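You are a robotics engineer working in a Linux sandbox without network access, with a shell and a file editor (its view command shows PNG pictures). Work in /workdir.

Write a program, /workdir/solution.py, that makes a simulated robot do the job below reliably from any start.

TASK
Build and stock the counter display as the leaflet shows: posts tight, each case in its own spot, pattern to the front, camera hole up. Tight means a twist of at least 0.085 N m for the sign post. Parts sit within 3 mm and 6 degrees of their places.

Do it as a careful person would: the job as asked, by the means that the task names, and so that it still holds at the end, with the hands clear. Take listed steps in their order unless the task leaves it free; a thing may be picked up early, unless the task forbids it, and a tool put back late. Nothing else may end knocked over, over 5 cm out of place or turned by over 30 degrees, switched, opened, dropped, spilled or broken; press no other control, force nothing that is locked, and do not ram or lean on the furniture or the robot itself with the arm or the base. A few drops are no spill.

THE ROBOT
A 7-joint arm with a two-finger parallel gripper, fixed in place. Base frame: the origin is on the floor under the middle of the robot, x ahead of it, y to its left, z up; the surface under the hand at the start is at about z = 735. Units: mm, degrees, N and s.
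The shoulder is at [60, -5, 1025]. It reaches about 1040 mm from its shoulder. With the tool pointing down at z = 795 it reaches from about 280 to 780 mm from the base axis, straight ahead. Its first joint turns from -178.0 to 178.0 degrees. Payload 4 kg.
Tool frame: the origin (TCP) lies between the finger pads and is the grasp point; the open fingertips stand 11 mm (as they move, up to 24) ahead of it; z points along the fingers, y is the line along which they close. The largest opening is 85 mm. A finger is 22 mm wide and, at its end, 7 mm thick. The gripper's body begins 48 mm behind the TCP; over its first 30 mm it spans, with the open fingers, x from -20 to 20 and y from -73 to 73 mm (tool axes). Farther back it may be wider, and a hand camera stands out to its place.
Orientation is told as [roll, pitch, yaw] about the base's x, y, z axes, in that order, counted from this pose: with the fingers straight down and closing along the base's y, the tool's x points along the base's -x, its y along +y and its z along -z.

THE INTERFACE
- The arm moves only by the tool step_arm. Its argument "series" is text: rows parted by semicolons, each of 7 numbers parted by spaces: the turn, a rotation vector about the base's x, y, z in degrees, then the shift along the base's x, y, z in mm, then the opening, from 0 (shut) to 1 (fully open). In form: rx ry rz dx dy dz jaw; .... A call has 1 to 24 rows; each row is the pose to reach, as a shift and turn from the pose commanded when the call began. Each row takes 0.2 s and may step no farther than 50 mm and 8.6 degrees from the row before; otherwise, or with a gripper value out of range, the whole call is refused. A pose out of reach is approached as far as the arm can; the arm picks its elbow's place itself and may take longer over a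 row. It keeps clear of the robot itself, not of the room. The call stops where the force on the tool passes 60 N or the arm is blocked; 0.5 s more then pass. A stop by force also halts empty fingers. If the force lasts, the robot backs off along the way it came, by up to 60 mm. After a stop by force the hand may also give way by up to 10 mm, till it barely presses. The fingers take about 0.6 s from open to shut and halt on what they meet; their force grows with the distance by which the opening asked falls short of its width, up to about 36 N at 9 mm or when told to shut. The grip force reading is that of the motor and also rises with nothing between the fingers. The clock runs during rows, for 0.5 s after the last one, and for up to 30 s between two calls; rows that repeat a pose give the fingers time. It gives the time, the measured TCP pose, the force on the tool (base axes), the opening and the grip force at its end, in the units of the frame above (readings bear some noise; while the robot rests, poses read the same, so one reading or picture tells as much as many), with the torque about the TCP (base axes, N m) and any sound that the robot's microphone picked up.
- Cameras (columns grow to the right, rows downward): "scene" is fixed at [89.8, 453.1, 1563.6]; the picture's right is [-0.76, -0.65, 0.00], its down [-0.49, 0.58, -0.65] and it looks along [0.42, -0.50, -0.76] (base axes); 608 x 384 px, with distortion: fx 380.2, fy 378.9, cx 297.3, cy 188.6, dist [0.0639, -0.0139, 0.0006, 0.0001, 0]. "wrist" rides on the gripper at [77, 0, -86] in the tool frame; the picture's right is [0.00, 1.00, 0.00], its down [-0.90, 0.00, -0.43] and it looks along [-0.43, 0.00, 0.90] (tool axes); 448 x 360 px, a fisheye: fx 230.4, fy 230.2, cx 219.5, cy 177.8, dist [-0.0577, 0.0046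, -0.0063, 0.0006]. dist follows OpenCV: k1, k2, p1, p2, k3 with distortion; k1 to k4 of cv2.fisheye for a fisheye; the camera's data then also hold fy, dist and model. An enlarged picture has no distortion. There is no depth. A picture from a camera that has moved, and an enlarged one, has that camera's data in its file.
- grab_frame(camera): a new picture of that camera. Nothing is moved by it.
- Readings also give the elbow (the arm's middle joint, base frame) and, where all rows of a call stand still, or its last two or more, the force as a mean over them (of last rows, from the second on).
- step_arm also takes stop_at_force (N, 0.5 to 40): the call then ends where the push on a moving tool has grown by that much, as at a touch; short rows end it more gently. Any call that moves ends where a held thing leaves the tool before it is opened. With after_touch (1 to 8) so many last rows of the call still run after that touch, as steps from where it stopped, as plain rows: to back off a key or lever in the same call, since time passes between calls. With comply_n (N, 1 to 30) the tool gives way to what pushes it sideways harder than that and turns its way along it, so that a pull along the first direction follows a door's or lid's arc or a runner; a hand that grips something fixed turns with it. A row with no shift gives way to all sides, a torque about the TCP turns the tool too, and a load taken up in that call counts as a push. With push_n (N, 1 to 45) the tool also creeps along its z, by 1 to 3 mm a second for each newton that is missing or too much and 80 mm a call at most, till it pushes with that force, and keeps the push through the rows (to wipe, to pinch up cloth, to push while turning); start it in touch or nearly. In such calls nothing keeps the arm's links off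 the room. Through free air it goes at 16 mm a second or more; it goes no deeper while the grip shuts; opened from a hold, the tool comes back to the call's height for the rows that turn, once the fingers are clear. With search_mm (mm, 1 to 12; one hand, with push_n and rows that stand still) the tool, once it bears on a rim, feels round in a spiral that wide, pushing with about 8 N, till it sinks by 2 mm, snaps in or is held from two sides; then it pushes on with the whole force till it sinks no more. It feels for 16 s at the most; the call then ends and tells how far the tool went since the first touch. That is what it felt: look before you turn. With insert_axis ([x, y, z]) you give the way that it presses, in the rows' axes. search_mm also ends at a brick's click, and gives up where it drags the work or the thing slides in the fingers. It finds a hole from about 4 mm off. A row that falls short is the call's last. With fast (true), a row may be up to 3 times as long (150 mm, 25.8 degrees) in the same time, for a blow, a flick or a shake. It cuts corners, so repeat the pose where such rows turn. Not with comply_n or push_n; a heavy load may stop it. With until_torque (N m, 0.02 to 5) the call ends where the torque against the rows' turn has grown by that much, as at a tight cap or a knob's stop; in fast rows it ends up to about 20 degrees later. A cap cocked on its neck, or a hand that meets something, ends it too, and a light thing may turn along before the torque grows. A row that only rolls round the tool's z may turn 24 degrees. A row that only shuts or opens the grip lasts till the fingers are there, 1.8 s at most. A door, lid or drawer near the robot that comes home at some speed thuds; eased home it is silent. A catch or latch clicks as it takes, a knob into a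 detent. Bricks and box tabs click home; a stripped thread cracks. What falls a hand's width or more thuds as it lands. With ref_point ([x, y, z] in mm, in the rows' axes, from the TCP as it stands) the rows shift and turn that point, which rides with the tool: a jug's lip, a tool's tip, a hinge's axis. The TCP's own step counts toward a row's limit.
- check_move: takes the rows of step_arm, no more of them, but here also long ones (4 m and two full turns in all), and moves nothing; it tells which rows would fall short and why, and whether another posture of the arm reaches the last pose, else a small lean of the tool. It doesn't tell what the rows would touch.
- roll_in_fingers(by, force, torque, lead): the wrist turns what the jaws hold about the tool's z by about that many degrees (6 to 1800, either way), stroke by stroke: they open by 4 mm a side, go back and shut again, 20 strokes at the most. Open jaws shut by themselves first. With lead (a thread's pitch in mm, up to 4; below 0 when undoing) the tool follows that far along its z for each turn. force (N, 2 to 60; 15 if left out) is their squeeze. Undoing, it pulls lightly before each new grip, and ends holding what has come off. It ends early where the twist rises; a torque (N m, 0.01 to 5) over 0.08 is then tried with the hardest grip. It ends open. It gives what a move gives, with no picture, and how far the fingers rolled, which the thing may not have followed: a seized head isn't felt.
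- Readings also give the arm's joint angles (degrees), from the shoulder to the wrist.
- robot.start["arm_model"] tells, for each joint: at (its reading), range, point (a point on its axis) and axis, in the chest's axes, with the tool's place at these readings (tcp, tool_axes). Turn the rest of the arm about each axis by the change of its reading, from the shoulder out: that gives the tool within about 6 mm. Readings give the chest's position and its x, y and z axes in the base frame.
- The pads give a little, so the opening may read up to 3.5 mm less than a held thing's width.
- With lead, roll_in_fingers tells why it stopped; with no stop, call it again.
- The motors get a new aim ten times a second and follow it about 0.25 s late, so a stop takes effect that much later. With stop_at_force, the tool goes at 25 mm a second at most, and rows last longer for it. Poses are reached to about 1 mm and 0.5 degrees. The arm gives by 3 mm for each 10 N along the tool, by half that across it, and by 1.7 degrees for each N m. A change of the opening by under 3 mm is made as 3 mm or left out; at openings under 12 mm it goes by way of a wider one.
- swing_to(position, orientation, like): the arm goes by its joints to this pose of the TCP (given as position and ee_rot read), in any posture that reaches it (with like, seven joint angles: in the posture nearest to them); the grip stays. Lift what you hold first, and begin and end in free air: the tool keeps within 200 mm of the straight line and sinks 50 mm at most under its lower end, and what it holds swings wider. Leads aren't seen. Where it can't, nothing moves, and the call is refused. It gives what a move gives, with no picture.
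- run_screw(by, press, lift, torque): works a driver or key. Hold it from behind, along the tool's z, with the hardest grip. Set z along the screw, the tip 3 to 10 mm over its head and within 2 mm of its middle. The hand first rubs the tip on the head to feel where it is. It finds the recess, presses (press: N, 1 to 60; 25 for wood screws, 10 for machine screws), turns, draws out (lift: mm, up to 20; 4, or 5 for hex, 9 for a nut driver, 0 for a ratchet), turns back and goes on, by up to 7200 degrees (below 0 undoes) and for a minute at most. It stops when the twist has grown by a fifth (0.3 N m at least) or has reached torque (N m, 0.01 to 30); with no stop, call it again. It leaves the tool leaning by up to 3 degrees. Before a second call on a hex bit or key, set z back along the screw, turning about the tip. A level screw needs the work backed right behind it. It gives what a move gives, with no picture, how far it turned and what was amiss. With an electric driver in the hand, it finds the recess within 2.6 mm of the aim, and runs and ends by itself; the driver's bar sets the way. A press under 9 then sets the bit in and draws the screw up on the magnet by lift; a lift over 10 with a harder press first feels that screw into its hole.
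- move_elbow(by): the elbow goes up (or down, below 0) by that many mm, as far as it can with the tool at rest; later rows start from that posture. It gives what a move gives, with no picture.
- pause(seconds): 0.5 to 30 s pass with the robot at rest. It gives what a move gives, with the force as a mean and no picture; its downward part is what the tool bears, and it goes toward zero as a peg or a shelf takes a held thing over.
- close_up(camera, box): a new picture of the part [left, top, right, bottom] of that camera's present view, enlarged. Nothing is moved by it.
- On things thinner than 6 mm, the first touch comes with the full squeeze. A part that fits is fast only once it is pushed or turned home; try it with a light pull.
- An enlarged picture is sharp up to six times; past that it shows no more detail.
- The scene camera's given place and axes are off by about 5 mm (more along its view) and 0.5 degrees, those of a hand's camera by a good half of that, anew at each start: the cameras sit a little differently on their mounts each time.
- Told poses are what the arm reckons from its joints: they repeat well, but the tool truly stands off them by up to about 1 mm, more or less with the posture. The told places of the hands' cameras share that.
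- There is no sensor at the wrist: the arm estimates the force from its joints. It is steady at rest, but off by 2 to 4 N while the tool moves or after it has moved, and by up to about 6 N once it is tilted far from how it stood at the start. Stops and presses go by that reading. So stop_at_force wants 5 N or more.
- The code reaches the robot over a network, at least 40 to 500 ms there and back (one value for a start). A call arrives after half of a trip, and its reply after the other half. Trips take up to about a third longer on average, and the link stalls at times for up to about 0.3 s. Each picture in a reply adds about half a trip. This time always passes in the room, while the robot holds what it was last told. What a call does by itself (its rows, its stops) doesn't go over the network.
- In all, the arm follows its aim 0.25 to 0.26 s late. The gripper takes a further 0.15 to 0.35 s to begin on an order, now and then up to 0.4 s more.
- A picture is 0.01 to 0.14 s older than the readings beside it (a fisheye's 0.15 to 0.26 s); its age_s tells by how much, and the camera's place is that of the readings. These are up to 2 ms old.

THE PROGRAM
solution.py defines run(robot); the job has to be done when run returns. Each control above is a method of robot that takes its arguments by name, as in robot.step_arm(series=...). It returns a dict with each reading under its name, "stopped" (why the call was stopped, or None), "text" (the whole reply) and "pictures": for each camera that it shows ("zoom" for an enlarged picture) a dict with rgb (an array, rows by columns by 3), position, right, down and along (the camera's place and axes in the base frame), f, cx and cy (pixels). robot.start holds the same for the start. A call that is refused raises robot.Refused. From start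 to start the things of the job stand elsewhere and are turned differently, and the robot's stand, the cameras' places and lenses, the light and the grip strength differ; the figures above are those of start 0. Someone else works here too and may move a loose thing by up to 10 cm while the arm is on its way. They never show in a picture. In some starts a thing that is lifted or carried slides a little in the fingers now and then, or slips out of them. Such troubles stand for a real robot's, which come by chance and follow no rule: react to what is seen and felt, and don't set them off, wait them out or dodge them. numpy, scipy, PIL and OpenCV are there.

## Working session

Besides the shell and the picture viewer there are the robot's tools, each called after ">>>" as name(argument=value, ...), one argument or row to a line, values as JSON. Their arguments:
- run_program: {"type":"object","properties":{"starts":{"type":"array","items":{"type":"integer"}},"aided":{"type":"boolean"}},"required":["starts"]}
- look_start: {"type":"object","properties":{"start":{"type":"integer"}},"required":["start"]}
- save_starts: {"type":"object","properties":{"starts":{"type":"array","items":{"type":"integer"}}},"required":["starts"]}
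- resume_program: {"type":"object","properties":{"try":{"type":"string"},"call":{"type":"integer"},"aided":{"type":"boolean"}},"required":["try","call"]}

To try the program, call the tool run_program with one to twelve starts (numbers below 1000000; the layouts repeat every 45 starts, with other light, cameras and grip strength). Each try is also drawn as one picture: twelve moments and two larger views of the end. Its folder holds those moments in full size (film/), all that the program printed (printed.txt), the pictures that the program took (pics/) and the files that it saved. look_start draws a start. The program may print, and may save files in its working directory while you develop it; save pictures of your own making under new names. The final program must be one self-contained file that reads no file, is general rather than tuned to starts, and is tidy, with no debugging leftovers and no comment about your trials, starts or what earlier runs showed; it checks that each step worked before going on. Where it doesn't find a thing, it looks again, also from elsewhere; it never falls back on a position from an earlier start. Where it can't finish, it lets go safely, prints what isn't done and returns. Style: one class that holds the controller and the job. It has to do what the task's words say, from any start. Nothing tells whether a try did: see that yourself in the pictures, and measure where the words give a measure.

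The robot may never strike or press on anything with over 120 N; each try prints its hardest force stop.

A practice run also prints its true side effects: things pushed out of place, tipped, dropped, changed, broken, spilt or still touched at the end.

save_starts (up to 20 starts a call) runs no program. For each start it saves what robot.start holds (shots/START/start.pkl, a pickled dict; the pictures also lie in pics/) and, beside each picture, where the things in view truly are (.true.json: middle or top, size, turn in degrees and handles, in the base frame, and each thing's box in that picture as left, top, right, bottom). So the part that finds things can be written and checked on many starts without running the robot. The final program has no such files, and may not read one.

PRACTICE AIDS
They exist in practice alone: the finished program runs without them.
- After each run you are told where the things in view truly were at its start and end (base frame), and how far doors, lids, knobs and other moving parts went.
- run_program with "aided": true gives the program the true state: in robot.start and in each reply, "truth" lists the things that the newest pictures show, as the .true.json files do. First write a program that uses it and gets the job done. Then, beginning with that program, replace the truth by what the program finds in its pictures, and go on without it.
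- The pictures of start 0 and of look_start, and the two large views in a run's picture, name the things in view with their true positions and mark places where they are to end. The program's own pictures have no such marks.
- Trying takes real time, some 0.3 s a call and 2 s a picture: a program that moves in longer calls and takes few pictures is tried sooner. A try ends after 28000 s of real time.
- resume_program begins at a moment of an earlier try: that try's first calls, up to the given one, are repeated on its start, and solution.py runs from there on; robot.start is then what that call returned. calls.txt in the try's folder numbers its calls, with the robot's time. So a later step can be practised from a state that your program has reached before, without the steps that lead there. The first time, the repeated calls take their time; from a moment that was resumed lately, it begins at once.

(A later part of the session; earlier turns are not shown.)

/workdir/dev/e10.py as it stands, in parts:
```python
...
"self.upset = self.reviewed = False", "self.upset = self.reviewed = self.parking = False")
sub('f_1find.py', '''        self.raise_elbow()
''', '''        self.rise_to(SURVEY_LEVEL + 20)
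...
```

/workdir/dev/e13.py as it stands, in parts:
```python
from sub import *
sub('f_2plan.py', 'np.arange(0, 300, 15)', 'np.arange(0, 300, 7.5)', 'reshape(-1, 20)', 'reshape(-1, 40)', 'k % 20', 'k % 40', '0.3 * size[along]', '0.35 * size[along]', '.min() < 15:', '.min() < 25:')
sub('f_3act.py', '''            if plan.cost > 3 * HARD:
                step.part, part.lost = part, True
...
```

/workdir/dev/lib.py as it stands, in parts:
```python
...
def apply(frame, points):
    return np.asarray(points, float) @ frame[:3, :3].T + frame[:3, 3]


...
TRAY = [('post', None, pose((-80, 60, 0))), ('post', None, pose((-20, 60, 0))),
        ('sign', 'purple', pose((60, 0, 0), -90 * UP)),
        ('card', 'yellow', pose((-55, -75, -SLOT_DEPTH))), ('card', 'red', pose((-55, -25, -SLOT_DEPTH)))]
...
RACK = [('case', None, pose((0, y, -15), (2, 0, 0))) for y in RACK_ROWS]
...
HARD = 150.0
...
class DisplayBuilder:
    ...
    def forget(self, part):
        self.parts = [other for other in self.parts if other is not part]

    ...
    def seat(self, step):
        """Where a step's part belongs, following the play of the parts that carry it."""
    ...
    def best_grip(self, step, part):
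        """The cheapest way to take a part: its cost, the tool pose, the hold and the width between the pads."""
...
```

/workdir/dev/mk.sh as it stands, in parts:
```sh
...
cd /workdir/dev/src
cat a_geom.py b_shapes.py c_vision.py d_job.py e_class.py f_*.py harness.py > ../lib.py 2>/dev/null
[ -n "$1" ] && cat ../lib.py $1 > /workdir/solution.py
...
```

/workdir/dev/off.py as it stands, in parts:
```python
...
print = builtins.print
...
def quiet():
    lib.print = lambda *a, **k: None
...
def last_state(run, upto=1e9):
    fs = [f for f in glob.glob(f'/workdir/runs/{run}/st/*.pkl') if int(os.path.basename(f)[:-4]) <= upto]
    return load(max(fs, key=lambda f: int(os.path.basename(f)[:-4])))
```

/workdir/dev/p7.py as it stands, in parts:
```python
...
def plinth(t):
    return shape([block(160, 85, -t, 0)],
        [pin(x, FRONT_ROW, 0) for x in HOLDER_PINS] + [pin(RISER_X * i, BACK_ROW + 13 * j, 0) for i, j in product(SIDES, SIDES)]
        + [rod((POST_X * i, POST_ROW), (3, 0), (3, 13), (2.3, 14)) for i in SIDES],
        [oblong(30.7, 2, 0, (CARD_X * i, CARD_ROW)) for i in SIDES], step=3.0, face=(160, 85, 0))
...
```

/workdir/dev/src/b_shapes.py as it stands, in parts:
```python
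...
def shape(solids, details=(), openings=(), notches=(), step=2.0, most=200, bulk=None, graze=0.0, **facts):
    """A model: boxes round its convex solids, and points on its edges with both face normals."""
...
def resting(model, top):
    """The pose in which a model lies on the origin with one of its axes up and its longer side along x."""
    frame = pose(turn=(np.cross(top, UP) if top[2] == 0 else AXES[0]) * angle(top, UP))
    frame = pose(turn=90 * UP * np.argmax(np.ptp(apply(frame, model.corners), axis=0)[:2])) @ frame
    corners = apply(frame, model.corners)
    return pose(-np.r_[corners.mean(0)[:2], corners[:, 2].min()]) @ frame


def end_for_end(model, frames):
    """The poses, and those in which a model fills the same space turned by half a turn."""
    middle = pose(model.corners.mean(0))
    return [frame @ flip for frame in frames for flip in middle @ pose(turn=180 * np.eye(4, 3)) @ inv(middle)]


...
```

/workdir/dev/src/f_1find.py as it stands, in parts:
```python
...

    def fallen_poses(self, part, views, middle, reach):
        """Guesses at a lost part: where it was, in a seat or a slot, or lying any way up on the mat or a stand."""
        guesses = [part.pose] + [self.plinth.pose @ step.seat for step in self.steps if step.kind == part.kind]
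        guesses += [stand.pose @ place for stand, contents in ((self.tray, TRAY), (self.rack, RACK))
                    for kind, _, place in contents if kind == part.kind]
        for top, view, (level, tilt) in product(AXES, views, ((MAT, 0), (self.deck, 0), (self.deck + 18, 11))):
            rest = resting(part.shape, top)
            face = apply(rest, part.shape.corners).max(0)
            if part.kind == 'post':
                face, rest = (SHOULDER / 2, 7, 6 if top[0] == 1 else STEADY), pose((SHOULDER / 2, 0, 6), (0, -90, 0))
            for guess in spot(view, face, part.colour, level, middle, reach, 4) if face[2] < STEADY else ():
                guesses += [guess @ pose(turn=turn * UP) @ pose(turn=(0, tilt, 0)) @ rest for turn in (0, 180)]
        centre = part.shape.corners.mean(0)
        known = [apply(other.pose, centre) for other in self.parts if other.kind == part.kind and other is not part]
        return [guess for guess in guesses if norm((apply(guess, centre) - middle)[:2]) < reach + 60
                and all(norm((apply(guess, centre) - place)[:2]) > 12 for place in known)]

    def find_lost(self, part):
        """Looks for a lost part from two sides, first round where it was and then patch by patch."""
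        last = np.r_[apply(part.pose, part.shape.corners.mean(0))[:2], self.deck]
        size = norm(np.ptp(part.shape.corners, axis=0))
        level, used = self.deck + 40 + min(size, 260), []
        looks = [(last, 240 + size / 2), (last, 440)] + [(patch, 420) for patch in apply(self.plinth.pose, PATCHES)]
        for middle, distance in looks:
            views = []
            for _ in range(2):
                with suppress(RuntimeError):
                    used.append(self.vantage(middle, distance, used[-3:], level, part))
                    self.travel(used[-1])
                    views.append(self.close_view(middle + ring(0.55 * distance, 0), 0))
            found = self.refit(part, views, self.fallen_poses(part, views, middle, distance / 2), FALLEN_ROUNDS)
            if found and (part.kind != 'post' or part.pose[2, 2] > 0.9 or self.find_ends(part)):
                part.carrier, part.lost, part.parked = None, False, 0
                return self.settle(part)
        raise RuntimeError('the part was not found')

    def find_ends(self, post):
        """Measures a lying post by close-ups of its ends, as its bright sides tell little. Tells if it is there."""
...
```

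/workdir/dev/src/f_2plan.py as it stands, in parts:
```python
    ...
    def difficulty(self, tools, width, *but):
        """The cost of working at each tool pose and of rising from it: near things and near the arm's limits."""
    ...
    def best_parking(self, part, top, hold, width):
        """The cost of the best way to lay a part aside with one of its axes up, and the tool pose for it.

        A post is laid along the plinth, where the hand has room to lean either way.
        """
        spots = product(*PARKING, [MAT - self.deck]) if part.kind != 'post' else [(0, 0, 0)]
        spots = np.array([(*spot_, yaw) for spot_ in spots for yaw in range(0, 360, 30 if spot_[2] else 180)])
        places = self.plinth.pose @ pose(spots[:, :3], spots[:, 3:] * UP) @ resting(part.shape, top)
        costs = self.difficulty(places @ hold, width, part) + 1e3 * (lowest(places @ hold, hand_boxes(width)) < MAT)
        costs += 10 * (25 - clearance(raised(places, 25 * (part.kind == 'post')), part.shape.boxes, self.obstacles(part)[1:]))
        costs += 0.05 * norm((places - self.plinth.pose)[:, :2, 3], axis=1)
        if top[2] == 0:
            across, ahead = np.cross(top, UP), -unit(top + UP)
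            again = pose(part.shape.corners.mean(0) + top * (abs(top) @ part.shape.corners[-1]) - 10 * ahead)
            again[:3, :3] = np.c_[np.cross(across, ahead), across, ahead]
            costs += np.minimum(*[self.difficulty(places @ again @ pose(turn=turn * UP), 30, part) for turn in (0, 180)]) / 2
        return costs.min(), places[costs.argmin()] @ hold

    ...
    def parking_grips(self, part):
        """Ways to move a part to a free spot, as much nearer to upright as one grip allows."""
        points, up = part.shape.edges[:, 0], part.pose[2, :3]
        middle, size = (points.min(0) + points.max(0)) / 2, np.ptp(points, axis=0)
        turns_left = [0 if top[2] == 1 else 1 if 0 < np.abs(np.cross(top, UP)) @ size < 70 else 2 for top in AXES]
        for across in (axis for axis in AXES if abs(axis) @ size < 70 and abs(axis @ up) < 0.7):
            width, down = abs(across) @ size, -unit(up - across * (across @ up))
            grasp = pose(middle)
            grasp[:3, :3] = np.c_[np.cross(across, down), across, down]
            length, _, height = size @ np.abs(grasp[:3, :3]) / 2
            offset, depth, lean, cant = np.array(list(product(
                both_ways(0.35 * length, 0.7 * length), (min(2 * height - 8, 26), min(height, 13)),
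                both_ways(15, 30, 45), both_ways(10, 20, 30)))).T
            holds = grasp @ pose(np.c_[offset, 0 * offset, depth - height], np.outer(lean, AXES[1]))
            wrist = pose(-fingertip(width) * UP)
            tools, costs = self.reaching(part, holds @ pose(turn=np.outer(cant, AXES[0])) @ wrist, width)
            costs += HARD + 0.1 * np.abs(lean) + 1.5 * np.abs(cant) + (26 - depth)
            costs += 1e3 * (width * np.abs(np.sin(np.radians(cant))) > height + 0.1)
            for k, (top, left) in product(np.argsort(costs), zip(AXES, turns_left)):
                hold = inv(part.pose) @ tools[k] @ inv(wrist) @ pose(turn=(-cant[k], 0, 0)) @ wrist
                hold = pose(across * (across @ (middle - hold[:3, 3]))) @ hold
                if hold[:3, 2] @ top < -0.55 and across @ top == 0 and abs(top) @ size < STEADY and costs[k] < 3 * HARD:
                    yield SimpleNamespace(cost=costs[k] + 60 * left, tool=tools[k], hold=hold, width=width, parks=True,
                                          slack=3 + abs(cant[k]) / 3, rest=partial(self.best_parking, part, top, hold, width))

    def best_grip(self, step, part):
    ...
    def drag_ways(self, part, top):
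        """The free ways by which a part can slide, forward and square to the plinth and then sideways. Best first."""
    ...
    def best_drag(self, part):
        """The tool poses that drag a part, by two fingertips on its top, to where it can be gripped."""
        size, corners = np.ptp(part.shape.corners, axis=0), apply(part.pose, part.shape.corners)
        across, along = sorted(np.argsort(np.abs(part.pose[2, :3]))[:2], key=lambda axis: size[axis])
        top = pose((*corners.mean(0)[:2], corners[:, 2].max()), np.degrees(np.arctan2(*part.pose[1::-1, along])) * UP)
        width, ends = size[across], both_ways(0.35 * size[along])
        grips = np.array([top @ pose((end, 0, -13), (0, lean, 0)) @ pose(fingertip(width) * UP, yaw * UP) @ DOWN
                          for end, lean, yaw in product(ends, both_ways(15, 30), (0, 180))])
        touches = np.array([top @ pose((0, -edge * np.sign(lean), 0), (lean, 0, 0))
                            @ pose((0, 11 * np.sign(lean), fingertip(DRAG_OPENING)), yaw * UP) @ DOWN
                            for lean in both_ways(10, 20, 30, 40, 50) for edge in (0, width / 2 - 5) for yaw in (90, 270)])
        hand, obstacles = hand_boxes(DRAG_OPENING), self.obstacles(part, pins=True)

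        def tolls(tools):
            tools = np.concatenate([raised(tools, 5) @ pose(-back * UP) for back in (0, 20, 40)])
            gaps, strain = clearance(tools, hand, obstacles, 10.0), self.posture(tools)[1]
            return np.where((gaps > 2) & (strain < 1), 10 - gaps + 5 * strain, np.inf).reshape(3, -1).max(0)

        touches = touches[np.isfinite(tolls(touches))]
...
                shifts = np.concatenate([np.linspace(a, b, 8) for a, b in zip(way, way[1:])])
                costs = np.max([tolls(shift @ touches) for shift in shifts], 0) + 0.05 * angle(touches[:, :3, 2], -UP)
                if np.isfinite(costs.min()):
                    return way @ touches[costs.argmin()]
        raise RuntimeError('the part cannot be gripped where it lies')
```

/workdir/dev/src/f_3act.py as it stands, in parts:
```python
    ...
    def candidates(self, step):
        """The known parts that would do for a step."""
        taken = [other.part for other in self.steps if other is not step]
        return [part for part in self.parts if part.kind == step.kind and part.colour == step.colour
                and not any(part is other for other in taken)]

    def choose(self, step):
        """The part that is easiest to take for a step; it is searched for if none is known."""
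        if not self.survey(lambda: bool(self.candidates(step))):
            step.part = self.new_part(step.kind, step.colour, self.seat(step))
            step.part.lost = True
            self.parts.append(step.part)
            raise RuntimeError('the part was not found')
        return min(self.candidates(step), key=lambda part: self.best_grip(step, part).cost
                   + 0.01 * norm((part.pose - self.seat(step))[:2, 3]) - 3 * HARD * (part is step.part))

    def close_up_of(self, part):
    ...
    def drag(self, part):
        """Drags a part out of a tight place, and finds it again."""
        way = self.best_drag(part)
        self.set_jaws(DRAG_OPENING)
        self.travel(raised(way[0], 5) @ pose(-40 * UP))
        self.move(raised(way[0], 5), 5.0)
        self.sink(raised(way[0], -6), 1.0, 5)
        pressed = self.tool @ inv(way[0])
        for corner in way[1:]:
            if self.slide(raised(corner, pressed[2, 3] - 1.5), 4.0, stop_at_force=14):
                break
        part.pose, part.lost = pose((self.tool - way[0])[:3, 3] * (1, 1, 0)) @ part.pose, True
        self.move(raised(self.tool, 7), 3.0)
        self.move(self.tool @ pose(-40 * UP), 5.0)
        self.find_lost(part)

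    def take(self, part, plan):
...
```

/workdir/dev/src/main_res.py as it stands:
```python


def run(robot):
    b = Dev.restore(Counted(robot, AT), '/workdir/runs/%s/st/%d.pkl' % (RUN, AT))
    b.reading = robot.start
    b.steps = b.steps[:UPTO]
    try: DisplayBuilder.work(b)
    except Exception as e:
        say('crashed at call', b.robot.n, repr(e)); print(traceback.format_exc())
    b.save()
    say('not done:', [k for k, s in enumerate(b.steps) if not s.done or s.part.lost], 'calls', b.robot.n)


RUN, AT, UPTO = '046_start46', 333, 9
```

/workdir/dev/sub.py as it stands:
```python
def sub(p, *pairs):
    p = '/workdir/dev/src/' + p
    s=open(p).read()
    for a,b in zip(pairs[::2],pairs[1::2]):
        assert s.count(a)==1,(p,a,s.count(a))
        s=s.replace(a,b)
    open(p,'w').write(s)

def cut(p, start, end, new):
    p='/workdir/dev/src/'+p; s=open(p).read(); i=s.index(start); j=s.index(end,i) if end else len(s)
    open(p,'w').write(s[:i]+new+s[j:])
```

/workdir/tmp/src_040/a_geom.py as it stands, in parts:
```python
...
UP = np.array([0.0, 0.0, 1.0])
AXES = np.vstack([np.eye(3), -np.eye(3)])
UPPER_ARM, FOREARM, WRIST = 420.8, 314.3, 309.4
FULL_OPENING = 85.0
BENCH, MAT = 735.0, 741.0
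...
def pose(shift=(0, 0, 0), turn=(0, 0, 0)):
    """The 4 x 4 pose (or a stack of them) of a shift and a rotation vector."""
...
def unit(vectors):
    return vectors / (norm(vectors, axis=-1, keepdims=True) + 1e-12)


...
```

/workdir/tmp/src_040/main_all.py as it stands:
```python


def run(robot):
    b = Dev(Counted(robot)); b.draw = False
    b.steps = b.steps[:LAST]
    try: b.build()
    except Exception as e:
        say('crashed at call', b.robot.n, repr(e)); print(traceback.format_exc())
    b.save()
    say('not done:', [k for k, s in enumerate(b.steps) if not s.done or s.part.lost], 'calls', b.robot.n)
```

```bash
cd /workdir/runs/047_start46; awk '$1>=386 && $1<=394' moves.txt | cut -c1-200; grep "\[39[0-3]\]" log.txt | grep -v fit# | head; awk '$1>=431 && $1<=437' moves.txt | cut -c1-200
```

```text
386 step_arm 1151.1 [273.0, 281.9, 819.3] [0.3, 0.0, -45.6] [1.0, 0.4, -0.5] 39.6 [38.5, 28.8, -19.1, 121.7, 17.6, 31.7, 64.1] 0.000 0.000 0.000 0.000 0.000 0.000 0.471 2
387 step_arm 1156.2 [274.0, 281.6, 834.8] [-0.2, 0.2, -135.7] [-1.3, -0.2, 0.6] 39.6 [55.7, 25.0, 4.4, 121.3, -3.7, 33.6, -4.3] 0.004 0.333 -90.071 1.231 -0.343 15.287 0.471 21
388 step_arm 1159.1 [274.2, 281.6, 794.2] [0.1, -0.2, -135.7] [-0.7, 0.8, 1.8] 39.6 [55.4, 30.9, 3.7, 122.9, -4.1, 26.5, -4.2] -0.283 0.003 0.029 0.231 -0.043 -40.213 0.471 11
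389 step_arm 1161.7 [274.6, 281.6, 789.2] [0.1, -0.2, -135.7] [-1.1, 0.7, 1.7] 39.6 [55.2, 31.6, 3.6, 123.1, -4.2, 25.6, -4.1] 0.000 0.000 0.000 0.031 -0.043 -10.613 0.471 12
390 step_arm 1163.1 [275.6, 283.6, 789.4] [0.1, -0.2, -135.7] [-0.8, 0.4, -0.3] 39.6 [55.3, 31.8, 3.6, 122.7, -4.1, 25.9, -4.2] 0.211 -0.073 0.029 1.777 2.054 -0.105 0.471 3
391 step_arm 1164.8 [281.8, 279.0, 789.4] [-0.1, 0.1, -135.7] [-2.8, 1.2, 2.6] 39.6 [53.5, 31.6, 3.1, 123.0, -4.2, 25.3, -2.8] 0.211 -0.073 0.029 6.018 -5.311 -0.305 0.471 5
392 step_arm 1166.7 [282.1, 278.8, 795.7] [-0.2, 0.2, -135.7] [-0.7, -0.5, -0.5] 39.6 [53.5, 30.7, 3.2, 122.9, -4.0, 26.3, -2.8] 0.000 0.000 -0.000 0.000 0.000 7.000 0.471 5
393 step_arm 1169.6 [281.7, 278.9, 835.8] [-0.2, 0.2, -135.7] [-0.8, 0.9, -0.4] 39.6 [54.0, 25.1, 3.8, 120.9, -3.1, 33.9, -3.7] 0.000 -0.000 -0.000 -0.002 -0.197 40.000 0.471 10
394 step_arm 1171.9 [269.3, 255.5, 958.3] [0.0, 0.1, -120.0] [-0.8, 0.0, -0.8] 39.6 [50.6, 9.2, 0.2, 114.1, -0.1, 56.6, 9.6] -0.282 -0.035 15.700 -12.922 -22.357 122.307 0.471 7
431 step_arm 1305.4 [273.9, 281.8, 835.2] [-0.2, 0.0, -135.7] [-0.1, 0.5, -0.4] 40.4 [49.8, 25.2, -3.5, 121.0, 2.4, 33.8, -10.7] 0.563 0.660 90.030 -0.469 -0.943 14.587 0.471 21
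432 step_arm 1308.4 [274.7, 281.2, 794.2] [-0.2, 0.0, -135.8] [-1.6, 1.8, 0.2] 40.4 [50.0, 30.9, -3.0, 123.1, 3.1, 26.0, -11.1] -0.143 -0.140 0.029 0.331 -0.243 -40.613 0.471 11
433 step_arm 1310.8 [274.1, 281.6, 789.2] [-0.2, 0.0, -135.7] [-0.8, 1.0, 1.3] 40.4 [50.3, 31.6, -2.8, 123.3, 3.1, 25.1, -11.3] 0.000 0.000 0.000 -0.469 0.357 -10.613 0.471 12
434 step_arm 1312.2 [275.9, 283.2, 789.3] [-0.1, -0.1, -135.8] [-2.7, -0.4, 3.5] 40.4 [50.3, 31.8, -2.8, 122.8, 3.2, 25.5, -11.3] -0.143 -0.140 0.029 2.277 2.054 -1.529 0.471 3
435 step_arm 1313.8 [281.5, 278.9, 789.1] [-0.1, 0.0, -135.5] [-4.6, 0.8, 8.2] 40.8 [49.1, 31.9, -2.9, 122.7, 3.4, 25.5, -10.2] -0.002 -0.141 0.129 5.718 -4.911 -1.629 0.471 4
436 step_arm 1315.5 [282.3, 278.2, 792.4] [0.1, -0.1, -135.6] [-1.1, 0.7, 0.2] 40.4 [49.2, 31.4, -2.8, 122.5, 3.5, 26.2, -10.3] -0.000 -0.000 -0.000 0.000 0.000 7.000 0.471 5
437 step_arm 1318.5 [282.2, 278.6, 833.2] [0.1, -0.1, -135.6] [0.2, -1.0, -0.6] 40.4 [48.7, 25.8, -3.5, 120.5, 3.0, 33.8, -10.0] 0.000 -0.000 -0.000 0.001 0.099 40.000 0.471 11
```

```bash
cd /workdir/dev; cat > e14.py <<'EOF'
from sub import *
sub('f_3act.py', '''        return min(self.candidates(step), key=lambda part: self.best_grip(step, part).cost
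                   + 0.01 * norm((part.pose - self.seat(step))[:2, 3]) - 3 * HARD * (part is step.part))
''', '''        parts = [part for part in self.candidates(step) if part is step.part] or self.candidates(step)
        return min(parts, key=lambda part: self.best_grip(step, part).cost
                   + 0.01 * norm((part.pose - self.seat(step))[:2, 3]))
''', '''"""The part that is easiest to take for a step; it is searched for if none is known."""''',
'''"""The part that a step has begun with, or else the easiest to take. It is searched for if none is known."""''',
'pressed[2, 3] - 1.5', 'pressed[2, 3] - 2.5')
EOF
python e14.py; sed -i "s/    b.steps = b.steps\[:UPTO\]/    b.steps = b.steps[:UPTO]; b.steps[-1].tries = 2/" src/main_res.py; ./mk.sh main_res.py
```

```text
(no output)
```

>>> resume_program(
  try="046_start46",
  call=333,
)

```text
start 46: the program ran to its end; ended at 1829 s after 253 calls; force stops 0; side effects: none; picture: runs/048_start46/film.png
truly, at the start (base frame, mm): display plinth middle [371.0, 379.0, 756.0], turned -45.0 degrees; white riser middle [510.0, 52.0, 774.0], turned -52.0 degrees; white riser middle [397.0, 69.0, 774.0], turned 0.0 degrees; display shelf middle [260.0, 270.0, 749.0], turned -45.0 degrees; header sign middle [627.0, 133.0, 782.0], turned 45.0 degrees; yellow price card middle [493.0, 162.0, 770.0], turned -45.0 degrees; red offer card middle [529.0, 197.0, 770.0], turned -45.0 degrees; purple case holder middle [90.0, 425.0, 754.0], turned 125.0 degrees; teal wave phone case middle [92.0, 630.0, 822.0], turned -45.0 degrees; purple case holder middle [117.0, 465.0, 754.0], turned -45.0 degrees; orange dotted phone case middle [-15.0, 525.0, 822.0], turned -45.0 degrees; purple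 case holder middle [153.0, 501.0, 754.0], turned -45.0 degrees; yellow star phone case middle [128.0, 665.0, 822.0], turned -45.0 degrees; purple case holder middle [188.0, 536.0, 754.0], turned -45.0 degrees; white heart phone case middle [21.0, 560.0, 822.0], turned -45.0 degrees; purple case holder middle [224.0, 571.0, 754.0], turned -45.0 degrees
truly, at the end (base frame, mm): display plinth middle [372.0, 380.0, 756.0], turned -45.0 degrees; white riser middle [498.0, 293.0, 792.0], turned -46.0 degrees; white riser middle [287.0, 506.0, 792.0], turned 135.0 degrees; display shelf middle [393.0, 399.0, 827.0], turned 134.0 degrees; header sign middle [627.0, 133.0, 782.0], turned 45.0 degrees; yellow price card middle [493.0, 162.0, 770.0], turned -45.0 degrees; red offer card middle [529.0, 197.0, 770.0], turned -45.0 degrees; purple case holder middle [462.0, 327.0, 842.0], turned 134.0 degrees; teal wave phone case middle [92.0, 630.0, 822.0], turned -45.0 degrees; purple case holder middle [246.0, 255.0, 753.0], turned 44.0 degrees; orange dotted phone case middle [-15.0, 525.0, 822.0], turned -45.0 degrees; purple case holder middle [392.0, 399.0, 842.0], turned 134.0 degrees; yellow star phone case middle [128.0, 665.0, 822.0], turned -45.0 degrees; purple case holder middle [188.0, 536.0, 754.0], turned -45.0 degrees; white heart phone case middle [21.0, 560.0, 822.0], turned -45.0 degrees; purple case holder middle [224.0, 571.0, 754.0], turned -45.0 degrees
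8 holder [339] found [-97. -18.  10.] up [ 0.01 -1.   -0.02]
8 holder [359] caught 7 [369] found [-141.  -23.   13.] up [ 0.01 -1.   -0.05] [376] cost 309 parks [398] caught 14 [420] cost 289 parks [434] caught 15 [456] cost 289 parks
8 holder [482] cost 289 parks [497] caught 15 [505] caught 6 [514] found [ -12. -180.   -5.] up [0.01 1.   0.02] [532] cost 289 parks [546] caught 14 holder: the part could not be taken
not done: [8] calls 586
```

```bash
cd /workdir/dev; cat > e15.py <<'EOF'
from sub import *
sub('b_shapes.py', '''def end_for_end(model''', '''def next_tops(model, top):
    """The axes that one grip can turn up so that a model, which has one axis up, is nearer to standing upright."""
    size = np.ptp(model.corners, axis=0)
    axes = [axis for axis in AXES if 0 < np.abs(np.cross(top, axis)) @ size < WIDEST and top[2] < 1]
    return [axis for axis in axes if axis[2] == 1] or [axis for axis in axes if axis[2] == 0]


def turns_left(model, top):
    """How many grips it takes to stand a model upright, which has one axis up."""
    return 0 if top[2] == 1 else 1 if any(axis[2] == 1 for axis in next_tops(model, top)) else 2


def end_for_end(model''')
sub('a_geom.py', 'FULL_OPENING = 85.0', 'FULL_OPENING, WIDEST = 85.0, 70.0')
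cut('f_2plan.py', '        if top[2] == 0:\n', '        return costs.min(), places', '''        next_grips = []
        for axis, turn in product(next_tops(part.shape, top), (0, 180)):
            across, ahead = np.cross(top, axis), -unit(top + axis)
            again = pose(part.shape.corners.mean(0) + top * (abs(top) @ part.shape.corners[-1]) - 10 * ahead)
            again[:3, :3] = np.c_[np.cross(across, ahead), across, ahead]
            next_grips.append(self.difficulty(places @ again @ pose(turn=turn * UP), 30, part))
        costs += np.min(next_grips, 0) / 2 if next_grips else 0
''')
sub('f_2plan.py', '''        turns_left = [0 if top[2] == 1 else 1 if 0 < np.abs(np.cross(top, UP)) @ size < 70 else 2 for top in AXES]
''', '', 'abs(axis) @ size < 70', 'abs(axis) @ size < WIDEST',
 'for k, (top, left) in product(np.argsort(costs), zip(AXES, turns_left)):', 'for k, top in product(np.argsort(costs), AXES):',
 '''                    yield SimpleNamespace(cost=costs[k] + 60 * left, tool=tools[k], hold=hold, width=width, parks=True,
                                          slack=3 + abs(cant[k]) / 3, rest=partial(self.best_parking, part, top, hold, width))
''', '''                    cost = costs[k] + (60 + 40 * part.parked) * turns_left(part.shape, top)
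                    yield SimpleNamespace(cost=cost, tool=tools[k], hold=hold, width=width, slack=3 + abs(cant[k]) / 3,
                                          rest=partial(self.best_parking, part, top, hold, width), parks=True)
''')
EOF
python e15.py; ./mk.sh; cat > t47.py <<'EOF'
from off import *
import time
quiet()
rng=np.random.default_rng(0)
for run,call in [a.split(':') for a in sys.argv[1:]]:
    b=last_state(run,int(call)); b.misses=[]; b.forget(b.held); b.held=None
    P=b.plinth.pose
    for kind in ('holder','riser'):
        step=next((s for s in b.steps if not s.done and s.kind==kind),None)
        if step is None: continue
        part=step.part or b.candidates(step)[0]
        for top in AXES[[0,1,5]]:
          for yaw in (0,90):
            part.pose=P@pose((rng.uniform(-150,150),rng.uniform(-170,-130),MAT-b.deck),yaw*UP)@resting(part.shape,top); part.parked=0
            out=[];t=time.time()
            for k in range(6):
                p=b.best_grip(step,part); out.append('%.0f'%p.cost)
                if p.cost>450 or not p.parks: break
                part.pose=p.end@inv(p.hold); part.parked+=1; out.append(str(part.pose[2,:3].round().astype(int)))
            print(run,kind,top,yaw,*out,'%.0fs'%(time.time()-t))
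        part.pose=P@pose((0,-400,0))
EOF
python t47.py 046_start46:333 046_start56:100
```

```text
046_start46 holder [1. 0. 0.] 0 163 [0 0 1] 45 6s
046_start46 holder [1. 0. 0.] 90 179 [0 0 1] 45 5s
046_start46 holder [0. 1. 0.] 0 235 [1 0 0] 177 [0 0 1] 45 16s
046_start46 holder [0. 1. 0.] 90 287 [0 1 0] 275 [1 0 0] 177 [0 0 1] 45 25s
046_start46 holder [-0. -0. -1.] 0 231 [-1  0  0] 163 [0 0 1] 45 17s
046_start46 holder [-0. -0. -1.] 90 278 [1 0 0] 163 [0 0 1] 45 12sTraceback (most recent call last):
  File "/workdir/dev/t47.py", line 17, in <module>
    p=b.best_grip(step,part); out.append('%.0f'%p.cost)
  File "/workdir/dev/lib.py", line 1383, in best_grip
    cost, plan.end = plan.rest()
                     ~~~~~~~~~^^
  File "/workdir/dev/lib.py", line 1295, in best_placing
    tools = self.seat(step) @ end @ hold
            ~~~~~~~~~^^^^^^
  File "/workdir/dev/lib.py", line 1270, in seat
    ends = np.array([apply(inv(seat) @ on.part.pose @ inv(on.seat) @ step.seat, end)
                                       ^^^^^^^^^^^^
AttributeError: 'NoneType' object has no attribute 'pose'
```

```bash
cd /workdir/dev; sed -i 's/if not s.done and s.kind==kind),None)/if not s.done and s.kind==kind and all(o.done for o in s.on)),None)/' t47.py; python t47.py 046_start56:100 046_start56:330 046_start50:100 046_start50:330 046_start51:250
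```

```text
Still running in the background as job /tmp/bash_jobs.1000/53fb14a29848 (pid 15954).
```

```bash
cat /tmp/bash_jobs.1000/53fb14a29848/stdout /tmp/bash_jobs.1000/53fb14a29848/stderr; top -bn1 | head -12
```

```text
top - 04:52:01 up 12:15,  0 users,  load average: 1.07, 0.99, 0.81
Tasks: 82 total, 2 running, 80 sleep, 0 d-sleep, 0 stopped, 0 zombie
%Cpu(s): 50.0 us,  0.0 sy,  0.0 ni, 47.6 id,  0.0 wa,  0.0 hi,  0.0 si,  2.4 st 
MiB Mem :   3984.7 total,   3300.2 free,    502.1 used,    478.2 buff/cache     
MiB Swap:      0.0 total,      0.0 free,      0.0 used.   3482.6 avail Mem 

  PID USER      PR  NI    VIRT    RES    SHR S  %CPU  %MEM     TIME+ COMMAND
15957 agent     20   0  564968 166924  53392 R  99.1   4.1  10:34.86 python3.13
    1 root      10 -10   68136  14840  10076 S   0.0   0.4   3:55.30 process_a+
    2 root      20   0       0      0      0 S   0.0   0.0   0:00.01 kthreadd
    3 root      20   0       0      0      0 S   0.0   0.0   0:00.00 pool_work+
    4 root       0 -20       0      0      0 I   0.0   0.0   0:00.00 kworker/R+
```

```bash
kill -- -$(cat /tmp/bash_jobs.1000/53fb14a29848/pid); cd /workdir/dev; grep -v "fit#" ../runs/048_start46/log.txt | grep "let go\|found" | cut -c1-120; cat > e16.py <<'EOF'
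from sub import *
sub('f_2plan.py', '''        touches = touches[np.isfinite(tolls(touches))]
        for way in self.drag_ways(part, top) if len(touches) else ():
            if self.difficulty(way[-1] @ grips, width + 4, part).min() < 25:
''', '''        def has_room(shift):
            return self.difficulty(shift @ grips, width + 4, part).min() < 25

        touches = touches[np.isfinite(tolls(touches))]
        for way in self.drag_ways(part, top) if len(touches) and not has_room(np.eye(4)) else ():
            if has_room(way[-1]):
''')
sub('f_1find.py', '''    def fallen_poses(self, part, views, middle, reach):
''', '''    def homes(self, part):
        """The places for a kind of part in the tray or the rack, each with its stand."""
        return [(stand.pose @ place, stand) for stand, contents in ((self.tray, TRAY), (self.rack, RACK))
                for kind, _, place in contents if kind == part.kind and stand is not None]

    def fallen_poses(self, part, views, middle, reach):
''', '''        guesses += [stand.pose @ place for stand, contents in ((self.tray, TRAY), (self.rack, RACK))
                    for kind, _, place in contents if kind == part.kind]
''', '''        guesses += [place for place, _ in self.homes(part)]
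''', '''                part.carrier, part.lost, part.parked = None, False, 0
''', '''                part.carrier, part.lost, part.parked = None, False, 0
                for place, stand in self.homes(part):
                    if norm(apply(part.pose - place, part.shape.corners), axis=1).max() < 9:
                        part.pose, part.carrier = place, stand
''')
EOF
python e16.py; ./mk.sh main_all.py; (timeout 1500 python -u t47.py 046_start56:100 046_start50:330 > tmp47.txt 2>&1 &)
```

```text
  NOTE found [-97. -18.  10.] up [ 0.01 -1.   -0.02]
  NOTE found [-141.  -23.   13.] up [ 0.01 -1.   -0.05]
  let go at [ -13.13 -179.46   -5.43   69.32   69.39   68.98] F [-0.5, 0.1, 1.6]
  let go at [ -13.03 -180.33   -4.85   69.24   69.24   69.24] F [-0.1, 1.0, 2.8]
  let go at [ -13.11 -180.08   -4.93   69.22   69.3    69.18] F [-0.2, -0.8, 2.0]
  let go at [ -13.13 -180.42   -4.74   69.21   69.16   69.32] F [-1.2, -0.2, 0.7]
  NOTE found [ -12. -180.   -5.] up [0.01 1.   0.02]
  let go at [ -12.9  -179.62   -5.28   69.49   69.61   69.22] F [-0.7, -0.2, 2.4]
```

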